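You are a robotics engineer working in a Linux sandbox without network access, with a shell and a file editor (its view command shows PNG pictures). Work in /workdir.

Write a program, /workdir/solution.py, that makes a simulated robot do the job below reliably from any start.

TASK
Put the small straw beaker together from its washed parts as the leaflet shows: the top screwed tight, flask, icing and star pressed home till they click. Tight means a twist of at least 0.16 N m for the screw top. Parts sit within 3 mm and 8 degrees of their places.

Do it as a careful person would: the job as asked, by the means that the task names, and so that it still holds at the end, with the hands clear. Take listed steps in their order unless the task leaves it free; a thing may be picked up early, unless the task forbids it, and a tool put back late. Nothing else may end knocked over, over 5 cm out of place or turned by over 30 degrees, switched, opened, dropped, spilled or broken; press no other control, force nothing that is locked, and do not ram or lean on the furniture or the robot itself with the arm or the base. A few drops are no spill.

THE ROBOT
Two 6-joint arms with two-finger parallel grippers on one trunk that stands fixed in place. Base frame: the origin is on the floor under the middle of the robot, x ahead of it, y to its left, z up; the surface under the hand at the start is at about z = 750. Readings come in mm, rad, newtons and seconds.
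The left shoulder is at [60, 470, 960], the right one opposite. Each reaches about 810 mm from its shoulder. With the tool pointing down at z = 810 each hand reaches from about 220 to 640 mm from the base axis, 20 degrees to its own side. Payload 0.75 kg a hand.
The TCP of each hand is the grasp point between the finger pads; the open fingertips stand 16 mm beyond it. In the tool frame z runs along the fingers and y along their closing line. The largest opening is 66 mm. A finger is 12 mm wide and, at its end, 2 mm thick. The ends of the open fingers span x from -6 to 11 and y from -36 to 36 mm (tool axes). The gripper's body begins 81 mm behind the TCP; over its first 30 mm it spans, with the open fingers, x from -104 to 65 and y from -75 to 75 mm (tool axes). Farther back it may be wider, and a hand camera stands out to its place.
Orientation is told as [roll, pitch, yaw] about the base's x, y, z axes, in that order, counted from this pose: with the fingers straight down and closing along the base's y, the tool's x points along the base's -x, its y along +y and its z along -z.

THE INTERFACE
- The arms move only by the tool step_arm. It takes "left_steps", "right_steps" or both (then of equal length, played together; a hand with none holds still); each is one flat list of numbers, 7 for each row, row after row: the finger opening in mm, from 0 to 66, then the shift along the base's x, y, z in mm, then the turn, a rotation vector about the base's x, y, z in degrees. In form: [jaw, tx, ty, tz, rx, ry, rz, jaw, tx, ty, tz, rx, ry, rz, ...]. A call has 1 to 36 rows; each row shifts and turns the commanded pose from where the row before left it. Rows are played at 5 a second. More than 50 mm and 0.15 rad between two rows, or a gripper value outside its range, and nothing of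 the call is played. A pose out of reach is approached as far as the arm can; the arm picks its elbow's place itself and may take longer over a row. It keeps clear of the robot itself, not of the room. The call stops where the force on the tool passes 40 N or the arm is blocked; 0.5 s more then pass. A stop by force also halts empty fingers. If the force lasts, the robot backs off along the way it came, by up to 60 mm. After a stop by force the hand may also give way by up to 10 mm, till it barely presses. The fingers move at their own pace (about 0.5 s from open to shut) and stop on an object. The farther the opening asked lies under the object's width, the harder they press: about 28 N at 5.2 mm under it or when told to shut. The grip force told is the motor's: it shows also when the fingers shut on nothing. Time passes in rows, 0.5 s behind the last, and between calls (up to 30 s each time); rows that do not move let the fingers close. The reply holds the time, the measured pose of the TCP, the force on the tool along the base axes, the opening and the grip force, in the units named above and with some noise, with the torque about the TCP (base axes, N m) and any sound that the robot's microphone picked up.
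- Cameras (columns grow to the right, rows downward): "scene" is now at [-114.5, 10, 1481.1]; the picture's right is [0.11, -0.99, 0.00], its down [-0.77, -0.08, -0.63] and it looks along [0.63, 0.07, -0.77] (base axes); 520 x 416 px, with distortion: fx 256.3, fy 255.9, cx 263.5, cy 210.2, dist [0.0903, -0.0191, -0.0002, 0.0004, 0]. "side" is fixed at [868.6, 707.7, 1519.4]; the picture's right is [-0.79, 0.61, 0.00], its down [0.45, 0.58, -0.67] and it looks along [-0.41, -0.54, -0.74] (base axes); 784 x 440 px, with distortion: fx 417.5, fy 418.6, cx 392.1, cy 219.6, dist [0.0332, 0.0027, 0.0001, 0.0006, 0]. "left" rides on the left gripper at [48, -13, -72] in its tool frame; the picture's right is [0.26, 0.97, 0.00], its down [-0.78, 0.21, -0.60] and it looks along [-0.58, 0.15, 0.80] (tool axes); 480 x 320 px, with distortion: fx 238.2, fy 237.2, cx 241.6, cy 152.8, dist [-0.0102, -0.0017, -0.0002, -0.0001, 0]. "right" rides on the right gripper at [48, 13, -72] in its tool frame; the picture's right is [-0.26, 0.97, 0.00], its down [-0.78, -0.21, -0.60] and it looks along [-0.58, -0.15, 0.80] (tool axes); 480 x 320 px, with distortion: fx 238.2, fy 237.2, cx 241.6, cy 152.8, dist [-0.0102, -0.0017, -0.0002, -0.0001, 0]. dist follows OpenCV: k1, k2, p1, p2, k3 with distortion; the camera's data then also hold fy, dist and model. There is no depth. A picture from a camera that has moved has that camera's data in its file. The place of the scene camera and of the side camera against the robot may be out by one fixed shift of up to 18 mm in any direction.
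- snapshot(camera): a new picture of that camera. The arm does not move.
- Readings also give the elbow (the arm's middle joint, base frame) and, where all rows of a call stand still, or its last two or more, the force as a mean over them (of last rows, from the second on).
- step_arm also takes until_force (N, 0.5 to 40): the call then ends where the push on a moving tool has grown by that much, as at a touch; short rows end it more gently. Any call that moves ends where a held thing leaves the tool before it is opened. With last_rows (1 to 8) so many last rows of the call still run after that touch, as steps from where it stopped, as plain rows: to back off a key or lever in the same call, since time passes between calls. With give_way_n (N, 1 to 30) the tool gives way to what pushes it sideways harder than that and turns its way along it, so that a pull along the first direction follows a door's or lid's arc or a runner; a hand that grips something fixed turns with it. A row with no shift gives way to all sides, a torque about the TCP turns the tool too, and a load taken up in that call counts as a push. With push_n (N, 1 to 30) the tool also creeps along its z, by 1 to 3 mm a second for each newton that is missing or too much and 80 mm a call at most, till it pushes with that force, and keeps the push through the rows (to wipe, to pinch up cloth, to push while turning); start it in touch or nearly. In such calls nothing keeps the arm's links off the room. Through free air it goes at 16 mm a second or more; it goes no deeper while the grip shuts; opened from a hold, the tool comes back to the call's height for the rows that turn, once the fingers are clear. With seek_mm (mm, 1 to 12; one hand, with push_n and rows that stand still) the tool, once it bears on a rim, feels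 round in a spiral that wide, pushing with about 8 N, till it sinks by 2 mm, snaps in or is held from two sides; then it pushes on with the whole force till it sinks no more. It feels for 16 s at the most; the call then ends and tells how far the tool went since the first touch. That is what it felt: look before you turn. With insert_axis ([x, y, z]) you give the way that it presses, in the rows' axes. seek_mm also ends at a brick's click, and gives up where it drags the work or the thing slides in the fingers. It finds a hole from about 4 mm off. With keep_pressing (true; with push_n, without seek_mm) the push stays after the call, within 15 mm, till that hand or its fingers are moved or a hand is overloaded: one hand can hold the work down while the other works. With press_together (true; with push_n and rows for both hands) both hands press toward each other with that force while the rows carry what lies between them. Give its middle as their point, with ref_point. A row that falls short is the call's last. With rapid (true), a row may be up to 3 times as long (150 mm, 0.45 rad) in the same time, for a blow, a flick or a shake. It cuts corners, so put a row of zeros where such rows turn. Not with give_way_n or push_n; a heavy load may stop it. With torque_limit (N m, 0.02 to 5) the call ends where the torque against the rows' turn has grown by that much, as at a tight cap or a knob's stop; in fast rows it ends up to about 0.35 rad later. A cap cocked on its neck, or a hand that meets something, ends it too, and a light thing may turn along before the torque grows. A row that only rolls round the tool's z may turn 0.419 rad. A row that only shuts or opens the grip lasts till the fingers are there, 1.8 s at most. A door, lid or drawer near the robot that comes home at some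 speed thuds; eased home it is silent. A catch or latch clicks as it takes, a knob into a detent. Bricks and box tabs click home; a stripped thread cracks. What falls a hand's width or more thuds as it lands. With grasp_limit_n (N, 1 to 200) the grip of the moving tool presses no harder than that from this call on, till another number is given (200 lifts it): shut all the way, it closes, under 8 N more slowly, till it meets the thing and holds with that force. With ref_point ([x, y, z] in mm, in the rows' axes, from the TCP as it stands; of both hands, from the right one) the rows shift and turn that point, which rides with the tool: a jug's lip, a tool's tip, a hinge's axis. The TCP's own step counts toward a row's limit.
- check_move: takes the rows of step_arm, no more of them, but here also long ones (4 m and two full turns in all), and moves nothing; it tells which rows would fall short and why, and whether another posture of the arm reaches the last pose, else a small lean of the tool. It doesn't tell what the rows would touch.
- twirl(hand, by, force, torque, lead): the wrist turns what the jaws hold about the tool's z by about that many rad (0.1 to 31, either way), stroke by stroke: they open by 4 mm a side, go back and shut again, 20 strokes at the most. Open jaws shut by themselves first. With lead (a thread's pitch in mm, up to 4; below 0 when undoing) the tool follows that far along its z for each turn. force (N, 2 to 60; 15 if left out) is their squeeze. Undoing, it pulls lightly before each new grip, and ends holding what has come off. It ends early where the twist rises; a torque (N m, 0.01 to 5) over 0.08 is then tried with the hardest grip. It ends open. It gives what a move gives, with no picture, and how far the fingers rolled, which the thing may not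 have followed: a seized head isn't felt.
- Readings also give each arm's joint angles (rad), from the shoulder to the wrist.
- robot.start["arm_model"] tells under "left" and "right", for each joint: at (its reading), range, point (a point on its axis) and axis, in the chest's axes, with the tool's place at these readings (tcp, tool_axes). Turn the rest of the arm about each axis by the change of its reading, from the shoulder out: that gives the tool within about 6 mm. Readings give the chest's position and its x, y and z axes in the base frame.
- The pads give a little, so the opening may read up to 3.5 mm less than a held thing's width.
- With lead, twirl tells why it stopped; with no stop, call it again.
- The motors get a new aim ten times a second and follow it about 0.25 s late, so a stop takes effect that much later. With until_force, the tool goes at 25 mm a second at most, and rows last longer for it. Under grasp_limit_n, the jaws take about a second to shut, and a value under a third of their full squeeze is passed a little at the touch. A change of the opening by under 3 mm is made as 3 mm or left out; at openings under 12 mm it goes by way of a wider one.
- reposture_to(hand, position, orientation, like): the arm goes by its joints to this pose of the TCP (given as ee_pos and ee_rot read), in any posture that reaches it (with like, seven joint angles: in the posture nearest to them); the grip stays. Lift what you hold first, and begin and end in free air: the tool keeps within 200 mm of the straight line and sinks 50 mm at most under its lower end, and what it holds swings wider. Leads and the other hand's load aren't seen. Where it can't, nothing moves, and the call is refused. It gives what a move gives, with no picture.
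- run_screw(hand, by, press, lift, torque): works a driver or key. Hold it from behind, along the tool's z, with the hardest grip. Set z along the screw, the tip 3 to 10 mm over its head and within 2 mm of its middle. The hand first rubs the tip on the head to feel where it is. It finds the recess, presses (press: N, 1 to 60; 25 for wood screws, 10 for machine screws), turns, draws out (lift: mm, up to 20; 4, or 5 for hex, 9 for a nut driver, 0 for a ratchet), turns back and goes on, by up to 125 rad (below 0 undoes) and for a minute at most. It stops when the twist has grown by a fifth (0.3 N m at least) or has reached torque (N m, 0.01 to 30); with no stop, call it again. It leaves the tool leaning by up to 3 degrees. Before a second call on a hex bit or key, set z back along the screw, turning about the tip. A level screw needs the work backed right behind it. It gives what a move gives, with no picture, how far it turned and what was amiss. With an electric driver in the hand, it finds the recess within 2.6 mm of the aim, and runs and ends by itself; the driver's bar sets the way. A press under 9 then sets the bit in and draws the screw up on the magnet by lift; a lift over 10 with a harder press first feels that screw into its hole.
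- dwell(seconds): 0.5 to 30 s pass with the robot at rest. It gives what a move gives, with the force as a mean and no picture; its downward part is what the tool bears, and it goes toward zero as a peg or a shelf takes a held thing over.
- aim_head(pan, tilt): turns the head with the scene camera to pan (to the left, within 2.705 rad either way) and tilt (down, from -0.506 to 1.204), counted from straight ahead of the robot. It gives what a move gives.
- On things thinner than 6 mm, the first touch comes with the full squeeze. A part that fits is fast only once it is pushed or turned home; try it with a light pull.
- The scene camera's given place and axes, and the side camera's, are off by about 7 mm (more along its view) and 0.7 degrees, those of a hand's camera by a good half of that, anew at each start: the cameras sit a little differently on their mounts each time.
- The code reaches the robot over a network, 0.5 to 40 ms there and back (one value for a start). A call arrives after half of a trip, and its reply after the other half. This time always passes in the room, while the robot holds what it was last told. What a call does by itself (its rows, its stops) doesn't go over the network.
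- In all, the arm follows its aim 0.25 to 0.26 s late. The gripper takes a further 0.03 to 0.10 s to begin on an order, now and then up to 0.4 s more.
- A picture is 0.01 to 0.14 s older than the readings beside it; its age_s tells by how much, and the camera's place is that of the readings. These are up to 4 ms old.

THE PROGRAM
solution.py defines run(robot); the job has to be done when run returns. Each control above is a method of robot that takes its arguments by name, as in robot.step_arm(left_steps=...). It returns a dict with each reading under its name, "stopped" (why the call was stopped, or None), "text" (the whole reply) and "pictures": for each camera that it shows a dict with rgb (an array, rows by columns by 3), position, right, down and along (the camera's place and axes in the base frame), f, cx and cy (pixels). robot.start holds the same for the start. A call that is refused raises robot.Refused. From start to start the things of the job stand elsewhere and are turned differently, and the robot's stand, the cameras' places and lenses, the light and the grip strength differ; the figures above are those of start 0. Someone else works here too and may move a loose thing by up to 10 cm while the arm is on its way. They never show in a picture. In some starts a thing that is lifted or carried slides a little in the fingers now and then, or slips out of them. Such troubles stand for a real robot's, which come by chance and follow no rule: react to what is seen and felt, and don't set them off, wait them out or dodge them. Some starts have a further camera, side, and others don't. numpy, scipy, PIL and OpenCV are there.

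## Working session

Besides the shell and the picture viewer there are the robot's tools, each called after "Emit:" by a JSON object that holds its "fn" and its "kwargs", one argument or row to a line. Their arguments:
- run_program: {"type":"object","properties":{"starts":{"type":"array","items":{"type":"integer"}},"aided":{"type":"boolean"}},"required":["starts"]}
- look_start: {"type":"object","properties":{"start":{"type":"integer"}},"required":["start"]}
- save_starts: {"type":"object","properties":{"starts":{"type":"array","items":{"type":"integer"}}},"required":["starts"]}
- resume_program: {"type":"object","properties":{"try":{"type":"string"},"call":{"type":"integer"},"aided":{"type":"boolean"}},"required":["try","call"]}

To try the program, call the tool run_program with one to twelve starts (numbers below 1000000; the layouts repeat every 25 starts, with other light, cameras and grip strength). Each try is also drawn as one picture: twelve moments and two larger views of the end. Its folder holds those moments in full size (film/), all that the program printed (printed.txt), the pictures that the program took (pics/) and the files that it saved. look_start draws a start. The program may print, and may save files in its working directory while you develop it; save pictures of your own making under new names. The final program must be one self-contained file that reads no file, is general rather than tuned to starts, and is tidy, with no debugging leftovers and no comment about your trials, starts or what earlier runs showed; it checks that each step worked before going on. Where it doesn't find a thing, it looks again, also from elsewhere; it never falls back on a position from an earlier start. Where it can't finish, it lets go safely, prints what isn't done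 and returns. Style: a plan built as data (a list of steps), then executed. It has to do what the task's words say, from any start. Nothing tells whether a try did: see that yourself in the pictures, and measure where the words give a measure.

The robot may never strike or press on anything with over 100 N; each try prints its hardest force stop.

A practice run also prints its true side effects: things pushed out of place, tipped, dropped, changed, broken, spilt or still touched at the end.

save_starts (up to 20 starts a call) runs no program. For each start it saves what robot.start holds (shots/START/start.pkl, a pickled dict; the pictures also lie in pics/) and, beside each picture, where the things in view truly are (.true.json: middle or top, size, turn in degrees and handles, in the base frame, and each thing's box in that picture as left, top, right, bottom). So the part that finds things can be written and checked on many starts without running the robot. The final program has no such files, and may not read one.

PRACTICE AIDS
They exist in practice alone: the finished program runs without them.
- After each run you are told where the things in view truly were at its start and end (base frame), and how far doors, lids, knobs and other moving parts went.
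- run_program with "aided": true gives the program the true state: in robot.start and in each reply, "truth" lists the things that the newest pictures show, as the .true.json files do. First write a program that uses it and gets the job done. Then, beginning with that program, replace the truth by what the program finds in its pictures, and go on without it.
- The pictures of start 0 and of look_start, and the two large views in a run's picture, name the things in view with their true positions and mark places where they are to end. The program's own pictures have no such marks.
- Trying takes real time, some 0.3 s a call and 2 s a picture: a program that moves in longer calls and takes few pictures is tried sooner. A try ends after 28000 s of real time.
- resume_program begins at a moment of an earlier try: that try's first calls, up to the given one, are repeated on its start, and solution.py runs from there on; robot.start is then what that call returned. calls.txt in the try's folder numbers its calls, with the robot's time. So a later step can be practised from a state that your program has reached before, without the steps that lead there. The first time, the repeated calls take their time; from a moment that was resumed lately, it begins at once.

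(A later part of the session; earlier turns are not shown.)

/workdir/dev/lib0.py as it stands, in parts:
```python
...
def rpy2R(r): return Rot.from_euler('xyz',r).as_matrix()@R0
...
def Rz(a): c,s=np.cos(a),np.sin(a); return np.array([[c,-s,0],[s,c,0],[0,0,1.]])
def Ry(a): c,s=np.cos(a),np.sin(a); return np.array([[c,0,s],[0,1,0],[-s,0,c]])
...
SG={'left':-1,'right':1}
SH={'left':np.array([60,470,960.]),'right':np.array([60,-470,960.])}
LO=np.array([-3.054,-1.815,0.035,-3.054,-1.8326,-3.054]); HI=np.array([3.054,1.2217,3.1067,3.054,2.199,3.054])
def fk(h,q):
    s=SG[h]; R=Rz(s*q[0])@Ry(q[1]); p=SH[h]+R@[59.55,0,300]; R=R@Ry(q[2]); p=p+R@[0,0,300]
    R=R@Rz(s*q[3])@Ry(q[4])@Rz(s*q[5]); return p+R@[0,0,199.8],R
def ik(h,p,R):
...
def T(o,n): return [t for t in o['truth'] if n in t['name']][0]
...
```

```bash
cd /workdir; ls -l --time-style=full-iso runs/006*/log.pkl; cat > dev/fitkin.py <<'E'
import sys; sys.path.insert(0,'dev')
from lib0 import *
np.set_printoptions(precision=2,suppress=True,linewidth=170)
from scipy.optimize import least_squares
def ikraw(h,p,R):
    import lib0
    lo,hi=lib0.LO.copy(),lib0.HI.copy(); lib0.LO[:]=-9; lib0.HI[:]=9
    q=ik(h,p,R); lib0.LO[:]=lo; lib0.HI[:]=hi; return q
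def load(run):
    L=pickle.load(open(f'runs/{run}/log.pkl','rb')); D=[]
    for tag,o in L:
        if 'cmd' not in o: continue
        h=o['hand']
        if h!='left': continue
        t=T(o,'flask'); p=np.array(o[h+'_ee_pos']); R=rpy2R(o[h+'_ee_rot'])
        D.append(dict(tag=tag,p=p,R=R,q=ikraw(h,p,R),qr=np.delete(o[h+'_joint angles'],2),qc=ikraw(h,*o['cmd'][h]),c=np.array(t['centre']),yaw=t['yaw'],tilt=t['tilt'],w=o[h+'_width'],g=o[h+'_gripper_force'],t=o['t'],f=o[h+'_ft_force'],tq=o[h+'_wrist_torque']))
    return D
if __name__=='__main__':
  for run in ('006_start0','006_start25','006_start18'):
    D=load(run)
    for d in D[:12]:
        ax=d['R'][:,0]
        print(d['tag'],d['w'],d['g'],d['R'].T@(d['c']-d['p']),d['yaw'],d['tilt'],np.degrees([np.arctan2(ax[1],ax[0]),np.arccos(ax[2])]),np.degrees(d['q']-d['qc']))
  D=load('006_start0')
  i=[k for k,d in enumerate(D) if d['tag']=='still'][1]
  for d in D[i-1:i+20]: print(d['tag'],d['t'],d['p'],d['c'],np.degrees(d['qc']-D[i]['qc']),np.degrees(d['q']-D[i]['qc']),d['f'])
E
python3 dev/fitkin.py
```

```text
-rw-r--r-- 1 agent agent 3512235 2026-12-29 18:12:58.853016010 +0000 runs/006_start0/log.pkl
-rw-r--r-- 1 agent agent 3504392 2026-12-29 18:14:16.901012676 +0000 runs/006_start18/log.pkl
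-rw-r--r-- 1 agent agent 3512350 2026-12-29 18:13:10.373015518 +0000 runs/006_start25/log.pkl
go 66.1 0.1 [  2.49  12.91 173.71] -87.0 90 [93.43 90.57] [-0.2   0.36 -0.46  0.66  2.38  0.  ]
go 66.1 0.1 [ 1.5   4.09 68.81] -87.0 90 [92.91 90.69] [-0.27 -0.24 -0.81  0.89  2.42 -0.92]
go 66.1 0.1 [1.03 1.09 6.06] -87.0 90 [93.14 90.8 ] [-0.29 -0.44 -0.94  1.23  2.69 -1.08]
go 50.4 28.3 [ 1.09 -0.43  5.2 ] -179.0 90 [93.08 90.69] [-0.24 -0.37 -0.81  1.06  2.49 -0.96]
go 50.4 28.3 [2.37 0.42 5.86] -12.0 90 [92.97 90.69] [-0.22  1.32 -0.45  0.76  2.1  -0.5 ]
big 50.4 27.9 [ 2.19 -0.49  6.19] -98.0 88 [-179.77   94.53] [-0.49  0.42 -0.56  1.66  0.6  -1.79]
big 50.4 28.0 [3.84 4.75 8.15] -166.0 78 [122.48 105.01] [-1.2  -0.88 -0.45  3.46  0.32 -4.  ]
big 50.4 27.8 [5.72 1.54 6.84] -168.0 94 [86.32 88.62] [-0.88 -0.01 -0.46  1.44  1.61 -1.22]
big 50.4 28.1 [-3.39  0.02  9.22] -166.0 54 [-119.5   124.49] [ 0.15 -0.31  0.43 -0.64  0.52 -0.38]
big 50.4 28.7 [0.34 4.04 8.32] 122.0 84 [-158.8    96.19] [ 0.59 -0.26  0.64 -1.31 -0.23  1.55]
big 50.4 28.2 [ 5.96 -0.51 10.33] 152.0 73 [-130.38  106.79] [ 0.46  0.23 -0.1  -0.35 -0.24  0.56]
big 50.4 27.7 [2.28 0.52 6.57] -115.0 89 [157.43  93.27] [-0.89  0.08 -0.57  2.14  0.97 -0.9 ]
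go 66.0 0.1 [  5.09  14.6  177.02] -87.0 90 [93.31 90.69] [ 0.09 -0.19 -0.43  0.78  2.83  0.14]
go 66.0 0.1 [ 2.92  3.1  70.61] -87.0 90 [92.97 90.8 ] [-0.14 -0.3  -1.15  1.03  2.82 -0.81]
go 66.0 0.0 [0.93 1.61 7.25] -87.0 90 [92.91 90.8 ] [-0.31 -0.67 -0.84  1.22  2.83 -1.32]
go 50.5 33.0 [ 0.92 -0.31  6.6 ] -159.0 90 [92.91 90.8 ] [-0.33 -0.58 -0.81  1.22  2.7  -1.34]
go 50.5 32.5 [ 2.04 -0.57  6.51] -11.0 90 [92.68 90.8 ] [-0.32  1.88 -1.12  0.86  2.21 -0.92]
big 50.5 32.7 [ 1.63 -0.49  6.55] -99.0 88 [179.77  94.58] [-0.11  0.07 -0.39  1.56  0.7  -1.85]
big 50.5 33.2 [4.06 4.46 9.47] -167.0 77 [122.53 105.18] [-1.19 -1.23 -0.29  3.28  0.38 -3.8 ]
big 50.5 33.4 [6.41 1.36 8.43] -167.0 94 [86.38 88.8 ] [-1.11 -0.28 -0.26  1.61  1.55 -1.45]
big 50.5 32.8 [-3.89  0.3   9.7 ] -167.0 54 [-119.61  124.38] [-0.   -0.12  0.33 -0.47  0.35 -0.5 ]
big 50.5 32.7 [0.59 3.49 9.45] 121.0 84 [-158.8    96.02] [-0.02 -0.18  0.69 -0.56 -0.37  0.65]
big 50.5 32.7 [ 5.22 -0.37 11.4 ] 151.0 74 [-130.21  106.56] [ 0.12  0.04  0.16 -0.12 -0.01  0.41]
big 50.5 33.2 [1.56 0.23 6.96] -114.0 90 [157.48  92.98] [-0.41  0.14 -0.71  1.87  1.42 -0.45]
go 66.0 0.0 [ -0.94  -0.35 176.2 ] -154.0 90 [-153.87   90.  ] [ 0.08 -0.32 -0.09  0.    0.41  0.2 ]
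go 66.0 0.1 [-0.7   1.02 71.4 ] -154.0 90 [-154.1    90.52] [ 0.05 -1.68  0.48  0.27  0.27 -0.24]
go 66.0 0.0 [-0.94  0.84  6.9 ] -154.0 90 [-154.1    90.63] [ 0.1  -1.68  0.79  0.35 -0.21 -0.3 ]
go 52.4 33.1 [-0.76  1.57  6.09] 122.0 90 [-153.99   90.69] [ 0.08 -1.48  0.7   0.13 -0.27 -0.02]
go 52.2 32.7 [-0.81  1.67  6.21] -35.0 89 [-153.82   89.43] [-0.08  0.1   0.87 -0.08 -0.08  0.13]
big 52.2 32.6 [0.37 0.38 5.1 ] -103.0 95 [-179.31   94.53] [-0.46 -1.18  0.54  1.8   1.2  -1.49]
big 52.2 32.6 [0.66 3.73 7.64] -170.0 106 [122.48 105.01] [-0.74 -1.19  0.1   2.95  0.38 -3.13]
big 52.2 32.2 [3.63 1.74 7.11] -156.0 87 [85.98 88.57] [-0.86  0.01 -0.36  1.63  1.72 -1.62]
big 52.2 32.4 [-2.24 -1.4   7.2 ] -171.0 122 [-119.44  124.61] [ 0.37 -0.3   0.54 -0.77  0.71 -0.13]
big 52.2 33.0 [ 0.66  3.1  10.37] 121.0 93 [-158.92   96.19] [ 0.01 -0.45  1.23 -0.83 -0.47  0.61]
big 52.2 32.1 [ 5.13 -0.65  9.8 ] 150.0 101 [-130.21  106.62] [ 0.53  0.16  0.04  0.26 -0.35  0.26]
big 52.2 31.9 [0.66 0.42 5.16] -116.0 93 [157.2   92.98] [-0.66  0.04 -0.29  2.21  1.06 -0.94]
big 85.0 [333.8 593.6 970.4] [336. 596. 963.] [0. 0. 0. 0. 0. 0.] [ 0.52 -1.14  0.67  1.8   0.56 -1.89] [-1.8, -0.5, 0.2]
still 86.8 [334.2 593.9 970.9] [336. 597. 964.] [0. 0. 0. 0. 0. 0.] [ 0.49 -1.14  0.61  1.73  0.5  -1.86] [-1.4, -0.9, -0.8]
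small 87.5 [334.3 594.9 971.4] [336. 598. 964.] [-0.14 -0.26  0.27  0.08 -0.08 -0.18] [ 0.26 -1.11  0.5   1.84  0.47 -1.92] [-1.4, -0.9, -0.2]
small 88.2 [334.4 595.3 971.7] [336. 598. 964.] [-0.29 -0.52  0.54  0.17 -0.17 -0.36] [ 0.18 -1.13  0.5   1.77  0.39 -1.83] [0.6, -1.2, -0.9]
small 88.9 [334.4 597.  972. ] [336. 600. 964.] [-0.43 -0.78  0.81  0.26 -0.25 -0.54] [-0.3  -1.12  0.48  1.98  0.07 -2.36] [1.6, 0.4, -0.2]
small 89.6 [333.6 596.5 972.5] [335. 599. 965.] [-0.58 -1.04  1.08  0.36 -0.33 -0.73] [-0.44 -1.44  0.58  2.57  0.04 -3.02] [2.4, 0.6, -0.4]
small 90.3 [332.1 597.  971.7] [334. 600. 964.] [-0.73 -1.3   1.35  0.45 -0.41 -0.93] [-0.74 -1.62  0.8   2.91 -0.05 -3.4 ] [1.9, 0.3, 0.8]
small 91.0 [330.8 596.7 971.3] [333. 599. 964.] [-0.89 -1.57  1.61  0.56 -0.5  -1.13] [-0.74 -1.88  1.06  2.91 -0.05 -3.41] [2.0, -0.8, -0.2]
small 91.7 [328.5 597.6 971.1] [331. 600. 963.] [-1.04 -1.83  1.88  0.66 -0.58 -1.34] [-1.12 -2.3   1.38  3.18 -0.09 -3.87] [2.5, -0.3, 0.3]
small 92.5 [327.  598.  970.4] [329. 601. 963.] [-1.2  -2.1   2.15  0.77 -0.66 -1.55] [-1.36 -2.54  1.69  3.3  -0.27 -4.14] [1.6, 0.2, 0.0]
small 93.2 [327.3 597.9 970.4] [329. 601. 963.] [-1.04 -1.83  1.88  0.66 -0.58 -1.34] [-1.34 -2.53  1.73  3.2  -0.42 -4.  ] [-0.8, -0.2, -0.7]
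small 93.9 [327.3 597.9 970.4] [329. 601. 963.] [-0.89 -1.57  1.61  0.56 -0.5  -1.13] [-1.41 -2.56  1.75  3.34 -0.5  -4.27] [-0.8, 0.2, -0.6]
small 94.6 [327.4 598.4 970. ] [329. 601. 962.] [-0.73 -1.3   1.35  0.45 -0.41 -0.93] [-1.38 -2.35  1.65  3.12 -0.34 -3.87] [-1.0, 0.1, -1.1]
small 95.3 [328.3 597.9 968.9] [330. 600. 961.] [-0.58 -1.04  1.08  0.36 -0.33 -0.73] [-1.15 -1.99  1.57  2.84 -0.33 -3.48] [-2.1, -0.5, -0.9]
small 96.0 [329.4 598.2 969.9] [332. 601. 962.] [-0.43 -0.78  0.81  0.26 -0.25 -0.54] [-1.16 -1.83  1.26  2.97 -0.19 -3.65] [-1.1, 0.5, -0.5]
small 96.7 [330.8 597.7 970.7] [333. 600. 963.] [-0.29 -0.52  0.54  0.17 -0.17 -0.36] [-0.9  -1.64  0.96  2.87  0.02 -3.39] [-1.8, 0.6, -1.0]
small 97.5 [331.5 597.7 970.5] [333. 600. 963.] [-0.14 -0.26  0.27  0.08 -0.08 -0.18] [-0.87 -1.42  0.8   2.94  0.06 -3.43] [-1.7, 0.7, -1.2]
small 98.2 [332.7 597.6 970.3] [335. 600. 963.] [0. 0. 0. 0. 0. 0.] [-0.71 -1.13  0.66  2.63  0.04 -3.09] [-1.4, -0.9, -1.5]
small 99.0 [334.7 597.3 970.8] [337. 600. 963.] [ 0.14  0.26 -0.27 -0.08  0.08  0.17] [-0.5  -0.81  0.37  2.39  0.01 -2.61] [-2.7, 0.1, -0.3]
small 99.7 [335.8 597.3 971.7] [338. 600. 964.] [ 0.28  0.52 -0.54 -0.16  0.17  0.34] [-0.46 -0.73  0.18  2.41 -0.02 -2.7 ] [-1.6, 0.4, -0.7]
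big 103.1 [378.5 192.7 996. ] [379. 197. 989.] [ 50.7   36.66 -52.74  42.2   41.98 -65.18] [ 50.17  36.99 -52.9   43.3   42.75 -65.48] [-2.8, 2.1, -1.3]
```

```bash
cd /workdir; cat > dev/fk2.py <<'E'
from fitkin import *
def frames(h,q):
    s=SG[h]; R=np.eye(3); P=[];A=[];Rs=[]
    p=SH[h].copy(); P.append(p);A.append(R[:,2]*s); R=R@Rz(s*q[0]);Rs.append(R)
    P.append(p);A.append(R[:,1]); R=R@Ry(q[1]);Rs.append(R); p=p+R@[59.55,0,300]
    P.append(p);A.append(R[:,1]); R=R@Ry(q[2]);Rs.append(R); p=p+R@[0,0,300]
    P.append(p);A.append(R[:,2]*s); R=R@Rz(s*q[3]);Rs.append(R)
    P.append(p);A.append(R[:,1]); R=R@Ry(q[4]);Rs.append(R)
    P.append(p);A.append(R[:,2]*s); R=R@Rz(s*q[5]);Rs.append(R)
    return np.array(P),np.array(A),Rs
# link masses (kg) and centres in the link frames
M=[(1,0.79,[20,0,206]),(2,0.32,[0,0,105]),(3,0.41,[0,0,-49]),(4,0.115,[0,0,47]),(5,0.62,[-12,0,115])]
def grav(h,q,M=M):
    P,A,Rs=frames(h,q); tau=np.zeros(6)
    for k,m,c in M:
        x=P[k]+Rs[k]@c
        for j in range(k+1): tau[j]+=A[j]@np.cross((x-P[j])/1000,[0,0,-9.81*m])
    return tau
if __name__=='__main__':
  for run in ('006_start0','006_start25','006_start18'):
    D=[d for d in load(run)[5:] if d['tag']=='big']
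    Q=np.array([d['q'] for d in D]); G=np.array([grav('left',q) for q in Q])
    dQ=np.sign(np.diff(Q,axis=0,prepend=Q[:1]))
    def res(x,use):
        r=[]
        for d,g,s in zip(D,G,dQ):
            dq=x[6:12]+use[0]*x[12:18]*g+use[1]*x[18:24]*np.tanh(g/.03)+use[2]*x[24:30]*s
            p,R=fk('left',d['q']+np.radians(dq)); Ro=R@Rot.from_rotvec(x[3:6]).as_matrix()@Ro0
            e=(np.degrees(np.arctan2(Ro[1,0],Ro[0,0]))-d['yaw']+180)%360-180
            r.append([*(p+R@x[:3]-d['c']),np.degrees(np.arccos(Ro[2,2]))-d['tilt'],e*np.hypot(Ro[1,0],Ro[0,0])])
        return np.array(r)
    best=None
    for sg in (1,-1):
      for a in np.arange(0,6.28,.1):
        Ro0=Ry(sg*np.pi/2)@Rz(a); c=np.abs(res(np.zeros(30),(0,0,0))).sum()
        if best is None or c<best[0]: best=(c,Ro0)
    Ro0=best[1]
    for use in ((0,0,0),(1,0,0),(0,1,0),(1,1,0),(1,1,1)):
        s=least_squares(lambda x:np.r_[res(x,use).ravel(),x[6:]*.05],np.zeros(30),loss='soft_l1')
        x=s.x; print(run,use,res(x,use).std(0),'\n  obj',x[:3],'off',x[6:12],'k',x[12:18],'b',x[18:24],'dir',x[24:])
    print(G.mean(0),G.std(0))
E
python3 dev/fk2.py
```

```text
Traceback (most recent call last):
  File "/workdir/dev/fk2.py", line 22, in <module>
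    Q=np.array([d['q'] for d in D]); G=np.array([grav('left',q) for q in Q])
ValueError: setting an array element with a sequence. The requested array has an inhomogeneous shape after 1 dimensions. The detected shape was (110,) + inhomogeneous part.
```

```bash
cd /workdir; sed -i "s/if d\['tag'\]=='big'\]/if d['tag']=='big' and d['q'] is not None]/" dev/fk2.py; time python3 dev/fk2.py
```

```text
006_start0 (0, 0, 0) [0.76 1.9  1.05 0.5  0.45] 
  obj [2.15 0.59 7.49] off [-0.12  0.43 -0.61 -0.51  1.3   0.01] k [0. 0. 0. 0. 0. 0.] b [0. 0. 0. 0. 0. 0.] dir [0. 0. 0. 0. 0. 0.]
006_start0 (1, 0, 0) [0.7  2.01 0.74 0.45 0.41] 
  obj [2.28 0.49 6.3 ] off [-0.14  1.07 -1.74 -0.51  1.41 -0.01] k [-0.   -0.07  0.28 -0.58 -0.23 -0.05] b [0. 0. 0. 0. 0. 0.] dir [0. 0. 0. 0. 0. 0.]
006_start0 (0, 1, 0) [0.74 1.92 1.05 0.51 0.46] 
  obj [2.13 0.59 7.49] off [-0.13  0.21 -0.3  -0.5   1.25  0.01] k [-0.  0.  0.  0. -0. -0.] b [ 0.    0.21 -0.3  -0.03  0.06 -0.09] dir [0. 0. 0. 0. 0. 0.]
006_start0 (1, 1, 0) [0.7  2.   0.75 0.45 0.41] 
  obj [2.29 0.5  6.32] off [-0.13  0.54 -0.85 -0.51  1.42  0.  ] k [ 0.   -0.07  0.26 -0.75 -0.05  4.51] b [-0.    0.54 -0.85  0.06 -0.05 -0.25] dir [0. 0. 0. 0. 0. 0.]
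006_start0 (1, 1, 1) [0.83 1.71 0.72 0.46 0.43] 
  obj [2.55 0.51 6.2 ] off [-0.1   0.54 -0.89 -0.48  1.37  0.01] k [ 0.   -0.07  0.29 -0.79 -0.37  4.37] b [-0.    0.54 -0.89  0.03 -0.01 -0.31] dir [-0.14  0.02  0.02 -0.01 -0.04  0.02]
[ 0.    4.82  3.57  0.05  0.13 -0.  ] [0.   1.95 0.18 0.25 0.17 0.03]
006_start25 (0, 0, 0) [0.79 1.91 1.04 0.46 0.5 ] 
  obj [2.12 0.38 8.59] off [-0.14  0.42 -0.63 -0.51  1.33  0.  ] k [0. 0. 0. 0. 0. 0.] b [0. 0. 0. 0. 0. 0.] dir [0. 0. 0. 0. 0. 0.]
006_start25 (1, 0, 0) [0.72 2.01 0.76 0.4  0.46] 
  obj [2.28 0.29 7.43] off [-0.15  1.04 -1.72 -0.5   1.4   0.  ] k [-0.   -0.07  0.28 -0.67 -0.19  1.66] b [0. 0. 0. 0. 0. 0.] dir [0. 0. 0. 0. 0. 0.]
006_start25 (0, 1, 0) [0.75 1.93 1.04 0.47 0.51] 
  obj [2.07 0.38 8.6 ] off [-0.15  0.21 -0.31 -0.5   1.26  0.01] k [-0. -0. -0.  0. -0.  0.] b [-0.    0.21 -0.31 -0.03  0.09  0.05] dir [0. 0. 0. 0. 0. 0.]
006_start25 (1, 1, 0) [0.72 1.99 0.77 0.4  0.46] 
  obj [2.27 0.3  7.41] off [-0.16  0.52 -0.84 -0.49  1.4  -0.01] k [ 0.   -0.07  0.26 -0.96 -0.14  0.61] b [-0.    0.52 -0.84  0.09 -0.01  0.08] dir [0. 0. 0. 0. 0. 0.]
006_start25 (1, 1, 1) [0.86 1.68 0.74 0.4  0.47] 
  obj [2.47 0.3  7.18] off [-0.11  0.53 -0.89 -0.48  1.36  0.  ] k [ 0.   -0.07  0.29 -0.96 -0.38  0.98] b [ 0.    0.53 -0.89  0.06  0.02 -0.06] dir [-0.15  0.01  0.03  0.01 -0.03  0.2 ]
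[ 0.    4.81  3.57  0.05  0.13 -0.  ] [0.   1.95 0.18 0.25 0.17 0.03]
006_start18 (0, 0, 0) [0.57 1.31 1.25 0.9  0.53] 
  obj [0.76 0.22 6.52] off [ 0.18  0.61 -0.64 -0.93  1.15 -0.01] k [0. 0. 0. 0. 0. 0.] b [0. 0. 0. 0. 0. 0.] dir [0. 0. 0. 0. 0. 0.]
006_start18 (1, 0, 0) [0.57 1.34 1.18 0.89 0.53] 
  obj [0.83 0.17 6.19] off [ 0.17  0.75 -1.61 -0.93  1.14 -0.  ] k [-0.   -0.02  0.28 -0.35 -0.26  4.94] b [0. 0. 0. 0. 0. 0.] dir [0. 0. 0. 0. 0. 0.]
006_start18 (0, 1, 0) [0.57 1.31 1.25 0.9  0.53] 
  obj [0.76 0.22 6.51] off [ 0.18  0.31 -0.32 -0.93  1.15  0.  ] k [ 0. -0. -0.  0. -0.  0.] b [-0.    0.31 -0.32 -0.01  0.01  0.18] dir [0. 0. 0. 0. 0. 0.]
006_start18 (1, 1, 0) [0.56 1.33 1.18 0.89 0.52] 
  obj [0.83 0.19 6.18] off [ 0.18  0.38 -0.78 -0.92  1.15 -0.01] k [ 0.   -0.02  0.26 -0.65 -0.04  8.03] b [ 0.    0.38 -0.78  0.09 -0.06 -0.17] dir [0. 0. 0. 0. 0. 0.]
006_start18 (1, 1, 1) [0.62 1.14 1.17 0.89 0.53] 
  obj [0.96 0.21 6.07] off [ 0.2   0.38 -0.82 -0.92  1.12 -0.  ] k [ 0.   -0.02  0.29 -0.61 -0.19  8.01] b [ 0.    0.38 -0.82  0.07 -0.03 -0.19] dir [-0.1   0.01  0.03 -0.01 -0.02 -0.01]
[ 0.    4.79  3.57  0.05  0.13 -0.  ] [0.   1.94 0.18 0.25 0.17 0.03]
real	0m44.652s
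user	0m59.787s
sys	0m0.090s
```

```bash
cd /workdir; cat > dev/fk3.py <<'E'
from fk2 import *
def fit(run):
    DA=[d for d in load(run)[5:] if d['q'] is not None]
    Q=np.array([d['q'] for d in DA]); dq=np.diff(Q,axis=0,prepend=Q[:1])
    for d,e in zip(DA,dq): d['dq']=e; d['G']=grav('left',d['q'])
    D=[d for d in DA if d['tag']=='big']
    def res(x,D):
        r=[]
        for d in D:
            dq=x[6:12]+x[12:18]*d['G']
            p,R=fk('left',d['q']+np.radians(dq)); Ro=R@Rot.from_rotvec(x[3:6]).as_matrix()@Ro0
            e=(np.degrees(np.arctan2(Ro[1,0],Ro[0,0]))-d['yaw']+180)%360-180
            v=Rz(d['q'][0])@(d['c']-p-R@x[:3]); d['rad']=np.linalg.norm((p-SH['left'])[:2])
            r.append([*v,np.degrees(np.arccos(Ro[2,2]))-d['tilt'],e*np.hypot(Ro[1,0],Ro[0,0])])
        return np.array(r)
    best=None
    for sg in (1,-1):
      for a in np.arange(0,6.28,.1):
        Ro0=Ry(sg*np.pi/2)@Rz(a); c=np.abs(res(np.zeros(18),D)).sum()
        if best is None or c<best[0]: best=(c,Ro0)
    Ro0=best[1]
    s=least_squares(lambda x:np.r_[(res(x,D)*[1,.3,1,1,1]).ravel(),x[6:]*.05],np.zeros(18),loss='soft_l1')
    return DA,res(s.x,DA),s.x
for run in ('006_start0','006_start18'):
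  D,r,x=fit(run); print(x,r.std(0))
  for d,e in list(zip(D,r))[28:(75 if run[-1]=='0' else 40)]: print(d['tag'],e,'waist err deg %.2f'%np.degrees(e[1]/d['rad']),'dq0 %.1f'%np.degrees(d['dq'][0]),'q0 %.0f'%np.degrees(d['q'][0]),'q-qc %.2f'%np.degrees(d['q']-d['qc'])[0])
  w=np.array([np.degrees(e[1]/d['rad']) for d,e in zip(D,r) if d['tag']=='big']); print(np.histogram(w,12))
E
python3 dev/fk3.py
```

```text
[ 2.49  0.5   5.64 -0.02  0.02  0.02 -0.07  1.12 -1.68 -0.59  1.39  0.   -0.   -0.07  0.27 -0.14 -0.43 -0.58] [1.23 2.12 0.73 0.41 0.37]
small [ 2.01 -2.99  1.04 -0.01 -0.5 ] waist err deg -0.38 dq0 0.2 q0 -5 q-qc -0.02
big [-1.71  3.13 -0.01  1.13  0.67] waist err deg 0.50 dq0 57.7 q0 53 q-qc 0.84
big [-0.91  1.18 -0.04  0.2   0.73] waist err deg 0.19 dq0 -12.9 q0 40 q-qc -0.81
big [ 0.92 -1.62 -0.    0.57  0.16] waist err deg -0.29 dq0 -41.3 q0 -1 q-qc 0.84
big [1.5  1.26 0.69 0.77 0.36] waist err deg 0.15 dq0 40.4 q0 39 q-qc -0.34
big [-1.14  2.73 -0.05 -0.13  0.37] waist err deg 0.37 dq0 25.6 q0 65 q-qc -0.83
big [ 1.18 -2.91  0.9   0.24  0.33] waist err deg -0.45 dq0 -76.0 q0 -11 q-qc 0.38
big [ 1.73  0.52 -0.06  0.3   0.17] waist err deg 0.06 dq0 38.2 q0 27 q-qc 0.55
big [ 0.57  1.05  0.61 -0.13  0.39] waist err deg 0.13 dq0 11.8 q0 39 q-qc -0.65
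big [ 0.56  1.15 -0.2   0.88  0.64] waist err deg 0.21 dq0 -9.8 q0 29 q-qc -0.34
big [ 1.46 -3.29 -0.12  0.19  0.58] waist err deg -0.63 dq0 -41.2 q0 -12 q-qc 0.52
still [ 1.2  -2.53  0.39  0.08  0.54] waist err deg -0.48 dq0 -0.0 q0 -12 q-qc 0.49
small [ 1.11 -2.51 -0.1   1.02  0.59] waist err deg -0.48 dq0 -0.2 q0 -13 q-qc 0.40
small [ 0.91 -2.88 -0.39  0.9   0.58] waist err deg -0.55 dq0 -0.1 q0 -13 q-qc 0.47
small [ 0.96 -2.59 -0.65  0.8   0.54] waist err deg -0.49 dq0 -0.5 q0 -13 q-qc 0.13
small [ 0.66 -2.98 -0.11  0.81  0.94] waist err deg -0.57 dq0 -0.1 q0 -13 q-qc 0.14
small [ 1.28 -2.59 -0.3   0.93  0.96] waist err deg -0.49 dq0 -0.3 q0 -14 q-qc -0.00
small [ 1.42 -3.34  0.09  0.93  0.97] waist err deg -0.64 dq0 -0.0 q0 -14 q-qc 0.14
small [ 1.75 -3.31 -0.7   0.94  1.03] waist err deg -0.64 dq0 -0.4 q0 -14 q-qc -0.08
small [ 1.41 -2.61 -0.    0.95  1.03] waist err deg -0.50 dq0 -0.2 q0 -14 q-qc -0.16
small [ 1.12 -2.44  0.    0.83  0.94] waist err deg -0.47 dq0 0.0 q0 -14 q-qc -0.30
small [ 1.12 -2.43  0.02  0.84  0.87] waist err deg -0.47 dq0 -0.1 q0 -14 q-qc -0.53
small [ 0.92 -2.91 -0.61  0.94  1.1 ] waist err deg -0.56 dq0 0.0 q0 -14 q-qc -0.65
small [ 0.9  -3.43 -0.54  0.11  0.57] waist err deg -0.66 dq0 0.2 q0 -14 q-qc -0.57
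small [ 1.95 -2.97 -0.52  0.11  0.57] waist err deg -0.57 dq0 -0.0 q0 -14 q-qc -0.72
small [ 1.44 -3.36 -0.32  0.1   0.57] waist err deg -0.64 dq0 0.3 q0 -14 q-qc -0.61
small [ 0.77 -3.18 -0.11  0.21  0.6 ] waist err deg -0.61 dq0 0.0 q0 -14 q-qc -0.73
small [ 1.56 -3.3   0.07  0.21  0.64] waist err deg -0.63 dq0 0.2 q0 -14 q-qc -0.71
small [ 1.6  -3.01 -0.43  0.08  0.58] waist err deg -0.57 dq0 0.2 q0 -13 q-qc -0.64
small [ 1.49 -2.98 -0.31 -0.03  0.47] waist err deg -0.56 dq0 0.0 q0 -13 q-qc -0.74
big [0.84 0.78 0.73 0.26 0.25] waist err deg 0.11 dq0 50.6 q0 37 q-qc -0.53
big [ 1.47 -0.22  0.34  0.32  0.23] waist err deg -0.03 dq0 -9.3 q0 28 q-qc -0.75
big [-1.47  1.06 -1.21 -0.02  0.2 ] waist err deg 0.11 dq0 32.8 q0 61 q-qc -1.03
big [-0.41  1.85 -0.7   0.89 -0.09] waist err deg 0.24 dq0 -4.2 q0 57 q-qc 0.22
big [ 0.82  1.24 -0.36 -0.21  0.05] waist err deg 0.13 dq0 -0.0 q0 57 q-qc -0.28
big [-1.37  4.07 -0.64  0.46  1.13] waist err deg 0.76 dq0 11.5 q0 68 q-qc -1.76
big [-1.41  2.51 -0.87  0.07 -0.  ] waist err deg 0.46 dq0 -16.0 q0 52 q-qc -0.21
big [-0.57  2.06  0.01 -0.   -0.02] waist err deg 0.33 dq0 3.5 q0 56 q-qc -1.22
big [-1.2   2.45 -0.39  0.7   0.02] waist err deg 0.28 dq0 17.3 q0 73 q-qc -0.40
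big [-1.77  3.49 -0.54 -0.04  0.67] waist err deg 0.63 dq0 -8.4 q0 65 q-qc -1.37
still [-1.41  3.82 -0.8   0.13  0.63] waist err deg 0.70 dq0 0.1 q0 65 q-qc -1.32
small [-2.08  3.79 -1.12  0.25  0.6 ] waist err deg 0.69 dq0 -0.0 q0 65 q-qc -1.60
small [-1.38  3.59 -1.33  0.31  0.01] waist err deg 0.66 dq0 -0.0 q0 65 q-qc -1.89
small [-1.85  3.51 -1.25  0.65  0.29] waist err deg 0.65 dq0 0.3 q0 65 q-qc -1.88
small [-1.6   2.85 -0.57 -0.23  0.42] waist err deg 0.53 dq0 0.1 q0 65 q-qc -2.06
small [-1.99  3.55 -0.91 -0.29  0.33] waist err deg 0.65 dq0 0.5 q0 66 q-qc -1.85
small [-1.74  3.35 -0.89 -0.29  0.38] waist err deg 0.62 dq0 0.1 q0 66 q-qc -2.04
(array([ 6,  6,  8,  5,  8, 10, 18, 25, 13,  5,  3,  2]), array([-0.84, -0.7 , -0.57, -0.44, -0.3 , -0.17, -0.04,  0.1 ,  0.23,  0.36,  0.5 ,  0.63,  0.76]))
[ 0.93  0.14  5.76  0.01  0.02 -0.07  0.21  0.8  -1.53 -1.02  1.15 -0.   -0.   -0.02  0.25  0.07 -0.32  4.37] [0.74 1.48 1.28 0.88 0.5 ]
small [ 0.43 -1.81  1.68 -0.71 -0.89] waist err deg -0.23 dq0 0.1 q0 -5 q-qc 0.02
big [-0.73  2.2  -1.09 -1.61 -0.58] waist err deg 0.35 dq0 57.8 q0 53 q-qc 0.97
big [-0.46  0.94 -1.05 -0.28  0.05] waist err deg 0.15 dq0 -13.0 q0 40 q-qc -0.84
big [ 0.68 -1.54  0.24 -0.53 -0.44] waist err deg -0.28 dq0 -41.3 q0 -1 q-qc 0.85
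big [ 1.22  0.83  1.16 -1.23  0.67] waist err deg 0.10 dq0 40.0 q0 39 q-qc -0.75
big [-0.63  1.68 -0.53 -1.63  0.05] waist err deg 0.23 dq0 25.9 q0 65 q-qc -1.00
big [ 0.56 -1.84  1.09 -0.84  0.35] waist err deg -0.29 dq0 -76.1 q0 -12 q-qc 0.08
big [ 0.89  0.09  1.34 -1.27 -0.78] waist err deg 0.01 dq0 38.3 q0 27 q-qc 0.40
big [ 0.51  0.97 -0.67  0.27 -0.2 ] waist err deg 0.12 dq0 11.8 q0 38 q-qc -0.82
big [ 0.42  0.12 -0.55 -1.35  0.5 ] waist err deg 0.02 dq0 -10.6 q0 28 q-qc -1.38
big [ 0.94 -1.79 -0.43 -0.46  0.86] waist err deg -0.34 dq0 -41.1 q0 -13 q-qc -0.46
still [ 0.36 -2.06  0.09 -1.36  0.8 ] waist err deg -0.39 dq0 -0.1 q0 -13 q-qc -0.57
(array([ 3,  4,  8,  7, 13, 11, 16, 26, 16,  3,  1,  1]), array([-0.65, -0.55, -0.45, -0.35, -0.25, -0.14, -0.04,  0.06,  0.16,  0.26,  0.36,  0.47,  0.57]))
```

```bash
cd /workdir; cat > dev/fk4.py <<'E'
from fk2 import *
def bR(ax,a):
    c,s=np.cos(a),np.sin(a); R=np.zeros((len(a),3,3)); i,j=(ax+1)%3,(ax+2)%3
    R[:,ax,ax]=1;R[:,i,i]=c;R[:,j,j]=c;R[:,i,j]=-s;R[:,j,i]=s; return R
def bfk(h,Q,L=np.zeros(4)):
    s=SG[h]; R=bR(2,s*Q[:,0])@bR(1,Q[:,1]); p=R@np.array([59.55+L[0],L[3],300+L[1]]); R=R@bR(1,Q[:,2]); p=p+R@np.array([0,0,300+L[2]])
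    R=R@bR(2,s*Q[:,3])@bR(1,Q[:,4])@bR(2,s*Q[:,5]); return p+R@np.array([0,0,199.8]),R
SZ=dict(off=6,k=6,gain=6,sin=6,cos=6,sin2=6,cos2=6,base=3,tilt=2,L=4,b=6,dir=6)
def fit(run,sets):
    DA=[d for d in load(run)[5:] if d['q'] is not None]
    Q=np.array([d['q'] for d in DA]); dq=np.diff(Q,axis=0,prepend=Q[:1])
    m=np.array([d['tag']=='big' for d in DA]); D=[d for d in DA if d['tag']=='big']; Q=Q[m]; dQ=np.sign(dq[m])
    G=np.array([grav('left',q) for q in Q]); C=np.array([d['c'] for d in D]); Y=np.array([d['yaw'] for d in D]); TI=np.array([d['tilt'] for d in D])
    def unpack(x,use):
        P={k:np.zeros(n) for k,n in SZ.items()}; i=6
        for k in use: P[k]=x[i:i+SZ[k]]; i+=SZ[k]
        return P
    def res(x,use,Ro0):
        P=unpack(x,use)
        dq=P['off']+P['k']*G+P['gain']*Q+P['sin']*np.sin(Q)+P['cos']*np.cos(Q)+P['sin2']*np.sin(2*Q)+P['cos2']*np.cos(2*Q)+P['b']*np.tanh(G/.03)+P['dir']*dQ
        p,R=bfk('left',Q+np.radians(dq),P['L']); B=Rot.from_rotvec(np.radians([*P['tilt'],0])).as_matrix()
        p=p@B.T+SH['left']+P['base']; R=B@R
        Ro=R@Rot.from_rotvec(x[3:6]).as_matrix()@Ro0
        e=(np.degrees(np.arctan2(Ro[:,1,0],Ro[:,0,0]))-Y+180)%360-180
        return np.c_[C-p-R@x[:3],np.degrees(np.arccos(Ro[:,2,2]))-TI,e*np.hypot(Ro[:,1,0],Ro[:,0,0])]
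    Ro0=min([Ry(sg*np.pi/2)@Rz(a) for sg in (1,-1) for a in np.arange(0,6.28,.1)],key=lambda R:np.abs(res(np.zeros(6),(),R)).sum())
    for use in sets:
        n=6+sum(SZ[k] for k in use)
        s=least_squares(lambda x:np.r_[res(x,use,Ro0).ravel(),x[6:]*.1],np.zeros(n),loss='soft_l1')
        P=unpack(s.x,use); print(run,use,res(s.x,use,Ro0).std(0)); print('     obj',s.x[:3],' '.join(f'{k} {P[k]}' for k in use))
if __name__=='__main__':
  for run in ('006_start0','006_start25','006_start18'):
    fit(run,[('off','k','base','tilt'),('off','k','gain'),('off','k','sin','cos'),('off','k','sin2','cos2'),('off','k','gain','base','tilt','L','b','dir')])
E
python3 dev/fk4.py
```

```text
006_start0 ('off', 'k', 'base', 'tilt') [0.38 0.43 0.32 0.39 0.34]
     obj [2.51 0.29 6.06] off [ 0.23  0.25 -0.08 -0.61  1.32  0.  ] k [-0.    0.    0.09  0.11 -0.13 -0.64] base [ 5.61 -0.24  0.92] tilt [ 0.02 -0.33]
006_start0 ('off', 'k', 'gain') [0.85 0.85 0.59 0.43 0.42]
     obj [2.61 0.52 6.18] off [ 0.29  1.34 -2.69 -0.62  1.35 -0.  ] k [-0.   -0.12  0.42 -0.14 -0.17  1.04] gain [-0.6   0.43  0.18 -0.13  0.1  -0.2 ]
006_start0 ('off', 'k', 'sin', 'cos') [0.69 0.84 0.55 0.45 0.42]
     obj [2.68 0.53 6.32] off [ 0.54  0.88 -1.12 -0.62  0.62  0.  ] k [ 0.    0.24 -0.01 -0.78  0.25 -0.79] sin [-0.81 -1.86  0.21 -0.65  0.83 -0.49] cos [-0.25 -1.21 -0.16 -0.01  0.4   0.01]
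006_start0 ('off', 'k', 'sin2', 'cos2') [0.67 0.92 0.61 0.43 0.42]
     obj [2.65 0.52 5.95] off [ 0.14  1.08 -1.76 -0.57  1.26  0.  ] k [-0.   -0.02  0.24 -0.45 -0.16 -2.12] sin2 [-0.38 -0.17 -0.1  -0.13  0.21 -0.17] cos2 [ 0.18 -0.17 -0.02 -0.04 -0.18  0.08]
006_start0 ('off', 'k', 'gain', 'base', 'tilt', 'L', 'b', 'dir') [0.38 0.42 0.31 0.38 0.33]
     obj [2.46 0.29 6.13] off [ 0.2   0.15 -0.28 -0.64  1.19  0.  ] k [ 0.   -0.01  0.16  0.35  0.05  0.62] gain [ 0.03  0.25  0.15  0.08  0.13 -0.05] base [ 5.89 -0.29  1.46] tilt [ 0.   -0.35] L [-0.05 -0.64 -0.05 -0.29] b [ 0.    0.15 -0.28 -0.02 -0.04 -0.06] dir [ 0.01  0.   -0.    0.01 -0.    0.05]
006_start25 ('off', 'k', 'base', 'tilt') [0.4  0.42 0.31 0.38 0.39]
     obj [2.48 0.17 7.  ] off [ 0.23  0.21 -0.03 -0.63  1.35  0.  ] k [ 0.    0.    0.07  0.07 -0.04  0.86] base [ 5.63 -0.27  0.54] tilt [ 0.04 -0.32]
006_start25 ('off', 'k', 'gain') [0.82 0.83 0.62 0.39 0.45]
     obj [2.6  0.34 7.15] off [ 0.29  1.36 -2.68 -0.64  1.3   0.  ] k [ 0.   -0.12  0.41 -0.09 -0.11  1.59] gain [-0.61  0.45  0.2  -0.04  0.13 -0.1 ]
006_start25 ('off', 'k', 'sin', 'cos') [0.69 0.82 0.59 0.4  0.46]
     obj [2.68 0.37 7.3 ] off [ 0.48  1.12 -1.38 -0.6   0.24  0.  ] k [-0.    0.14  0.08 -0.69  0.24  0.67] sin [-0.79 -1.23  0.14 -0.52  1.2  -0.18] cos [-0.19 -0.95 -0.15 -0.05  0.56  0.01]
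006_start25 ('off', 'k', 'sin2', 'cos2') [0.67 0.9  0.64 0.38 0.46]
     obj [2.67 0.36 7.06] off [ 0.12  1.54 -1.99 -0.59  1.18 -0.  ] k [-0.   -0.12  0.3  -0.51 -0.11  0.3 ] sin2 [-0.37  0.17 -0.09 -0.16  0.31  0.03] cos2 [ 0.2  -0.16  0.01 -0.05 -0.25  0.16]
006_start25 ('off', 'k', 'gain', 'base', 'tilt', 'L', 'b', 'dir') [0.39 0.41 0.31 0.36 0.39]
     obj [2.41 0.17 7.07] off [ 0.24  0.17 -0.14 -0.65  1.22 -0.  ] k [ 0.   -0.02  0.12  0.14  0.08 -0.19] gain [-0.05  0.12  0.04  0.02  0.11 -0.05] base [ 5.4 -0.1  0.8] tilt [ 0.03 -0.32] L [ 0.07  0.04  0.11 -0.21] b [ 0.    0.17 -0.14  0.02 -0.01  0.07] dir [ 0.01 -0.01  0.    0.04  0.01  0.23]
006_start18 ('off', 'k', 'base', 'tilt') [0.38 0.33 0.29 0.84 0.44]
     obj [0.94 0.08 6.18] off [ 0.37  0.62 -0.19 -1.01  1.08 -0.  ] k [-0.    0.    0.07  0.34  0.05  2.03] base [ 3.9  -0.54  0.91] tilt [ 0.14 -0.65]
006_start18 ('off', 'k', 'gain') [0.58 0.59 1.12 0.88 0.5 ]
     obj [1.04 0.19 6.14] off [ 0.48  0.26 -1.82 -1.03  1.09 -0.  ] k [ 0.    0.1   0.25  0.26 -0.02  4.74] gain [-0.43 -0.53  0.13 -0.01  0.06 -0.2 ]
006_start18 ('off', 'k', 'sin', 'cos') [0.5  0.55 1.09 0.89 0.5 ]
     obj [1.1  0.2  6.38] off [ 0.61 -0.05 -0.74 -0.96  0.44  0.  ] k [-0.    0.41 -0.08 -0.36  0.43  3.01] sin [-0.56 -2.52  0.23 -0.55  0.73 -0.56] cos [-0.13 -1.15 -0.12 -0.08  0.36  0.47]
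006_start18 ('off', 'k', 'sin2', 'cos2') [0.49 0.63 1.15 0.86 0.5 ]
     obj [1.11 0.21 6.  ] off [ 0.36  0.78 -1.57 -0.98  1.01 -0.  ] k [-0.    0.02  0.22 -0.3  -0.12  0.39] sin2 [-0.26 -0.13 -0.08 -0.18  0.2   0.26] cos2 [ 0.14 -0.15 -0.03 -0.06 -0.16  1.05]
006_start18 ('off', 'k', 'gain', 'base', 'tilt', 'L', 'b', 'dir') [0.37 0.32 0.29 0.82 0.44]
     obj [0.91 0.09 6.19] off [ 0.33  0.12  0.02 -1.03  1.   -0.  ] k [0.   0.06 0.04 0.38 0.25 1.18] gain [ 0.02 -0.23 -0.02  0.01  0.07 -0.17] base [ 4.05 -0.56  0.93] tilt [ 0.13 -0.66] L [-0.03 -0.24  0.4  -0.31] b [-0.    0.12  0.02  0.   -0.04  0.14] dir [ 0.    0.    0.01  0.01 -0.01  0.23]
```

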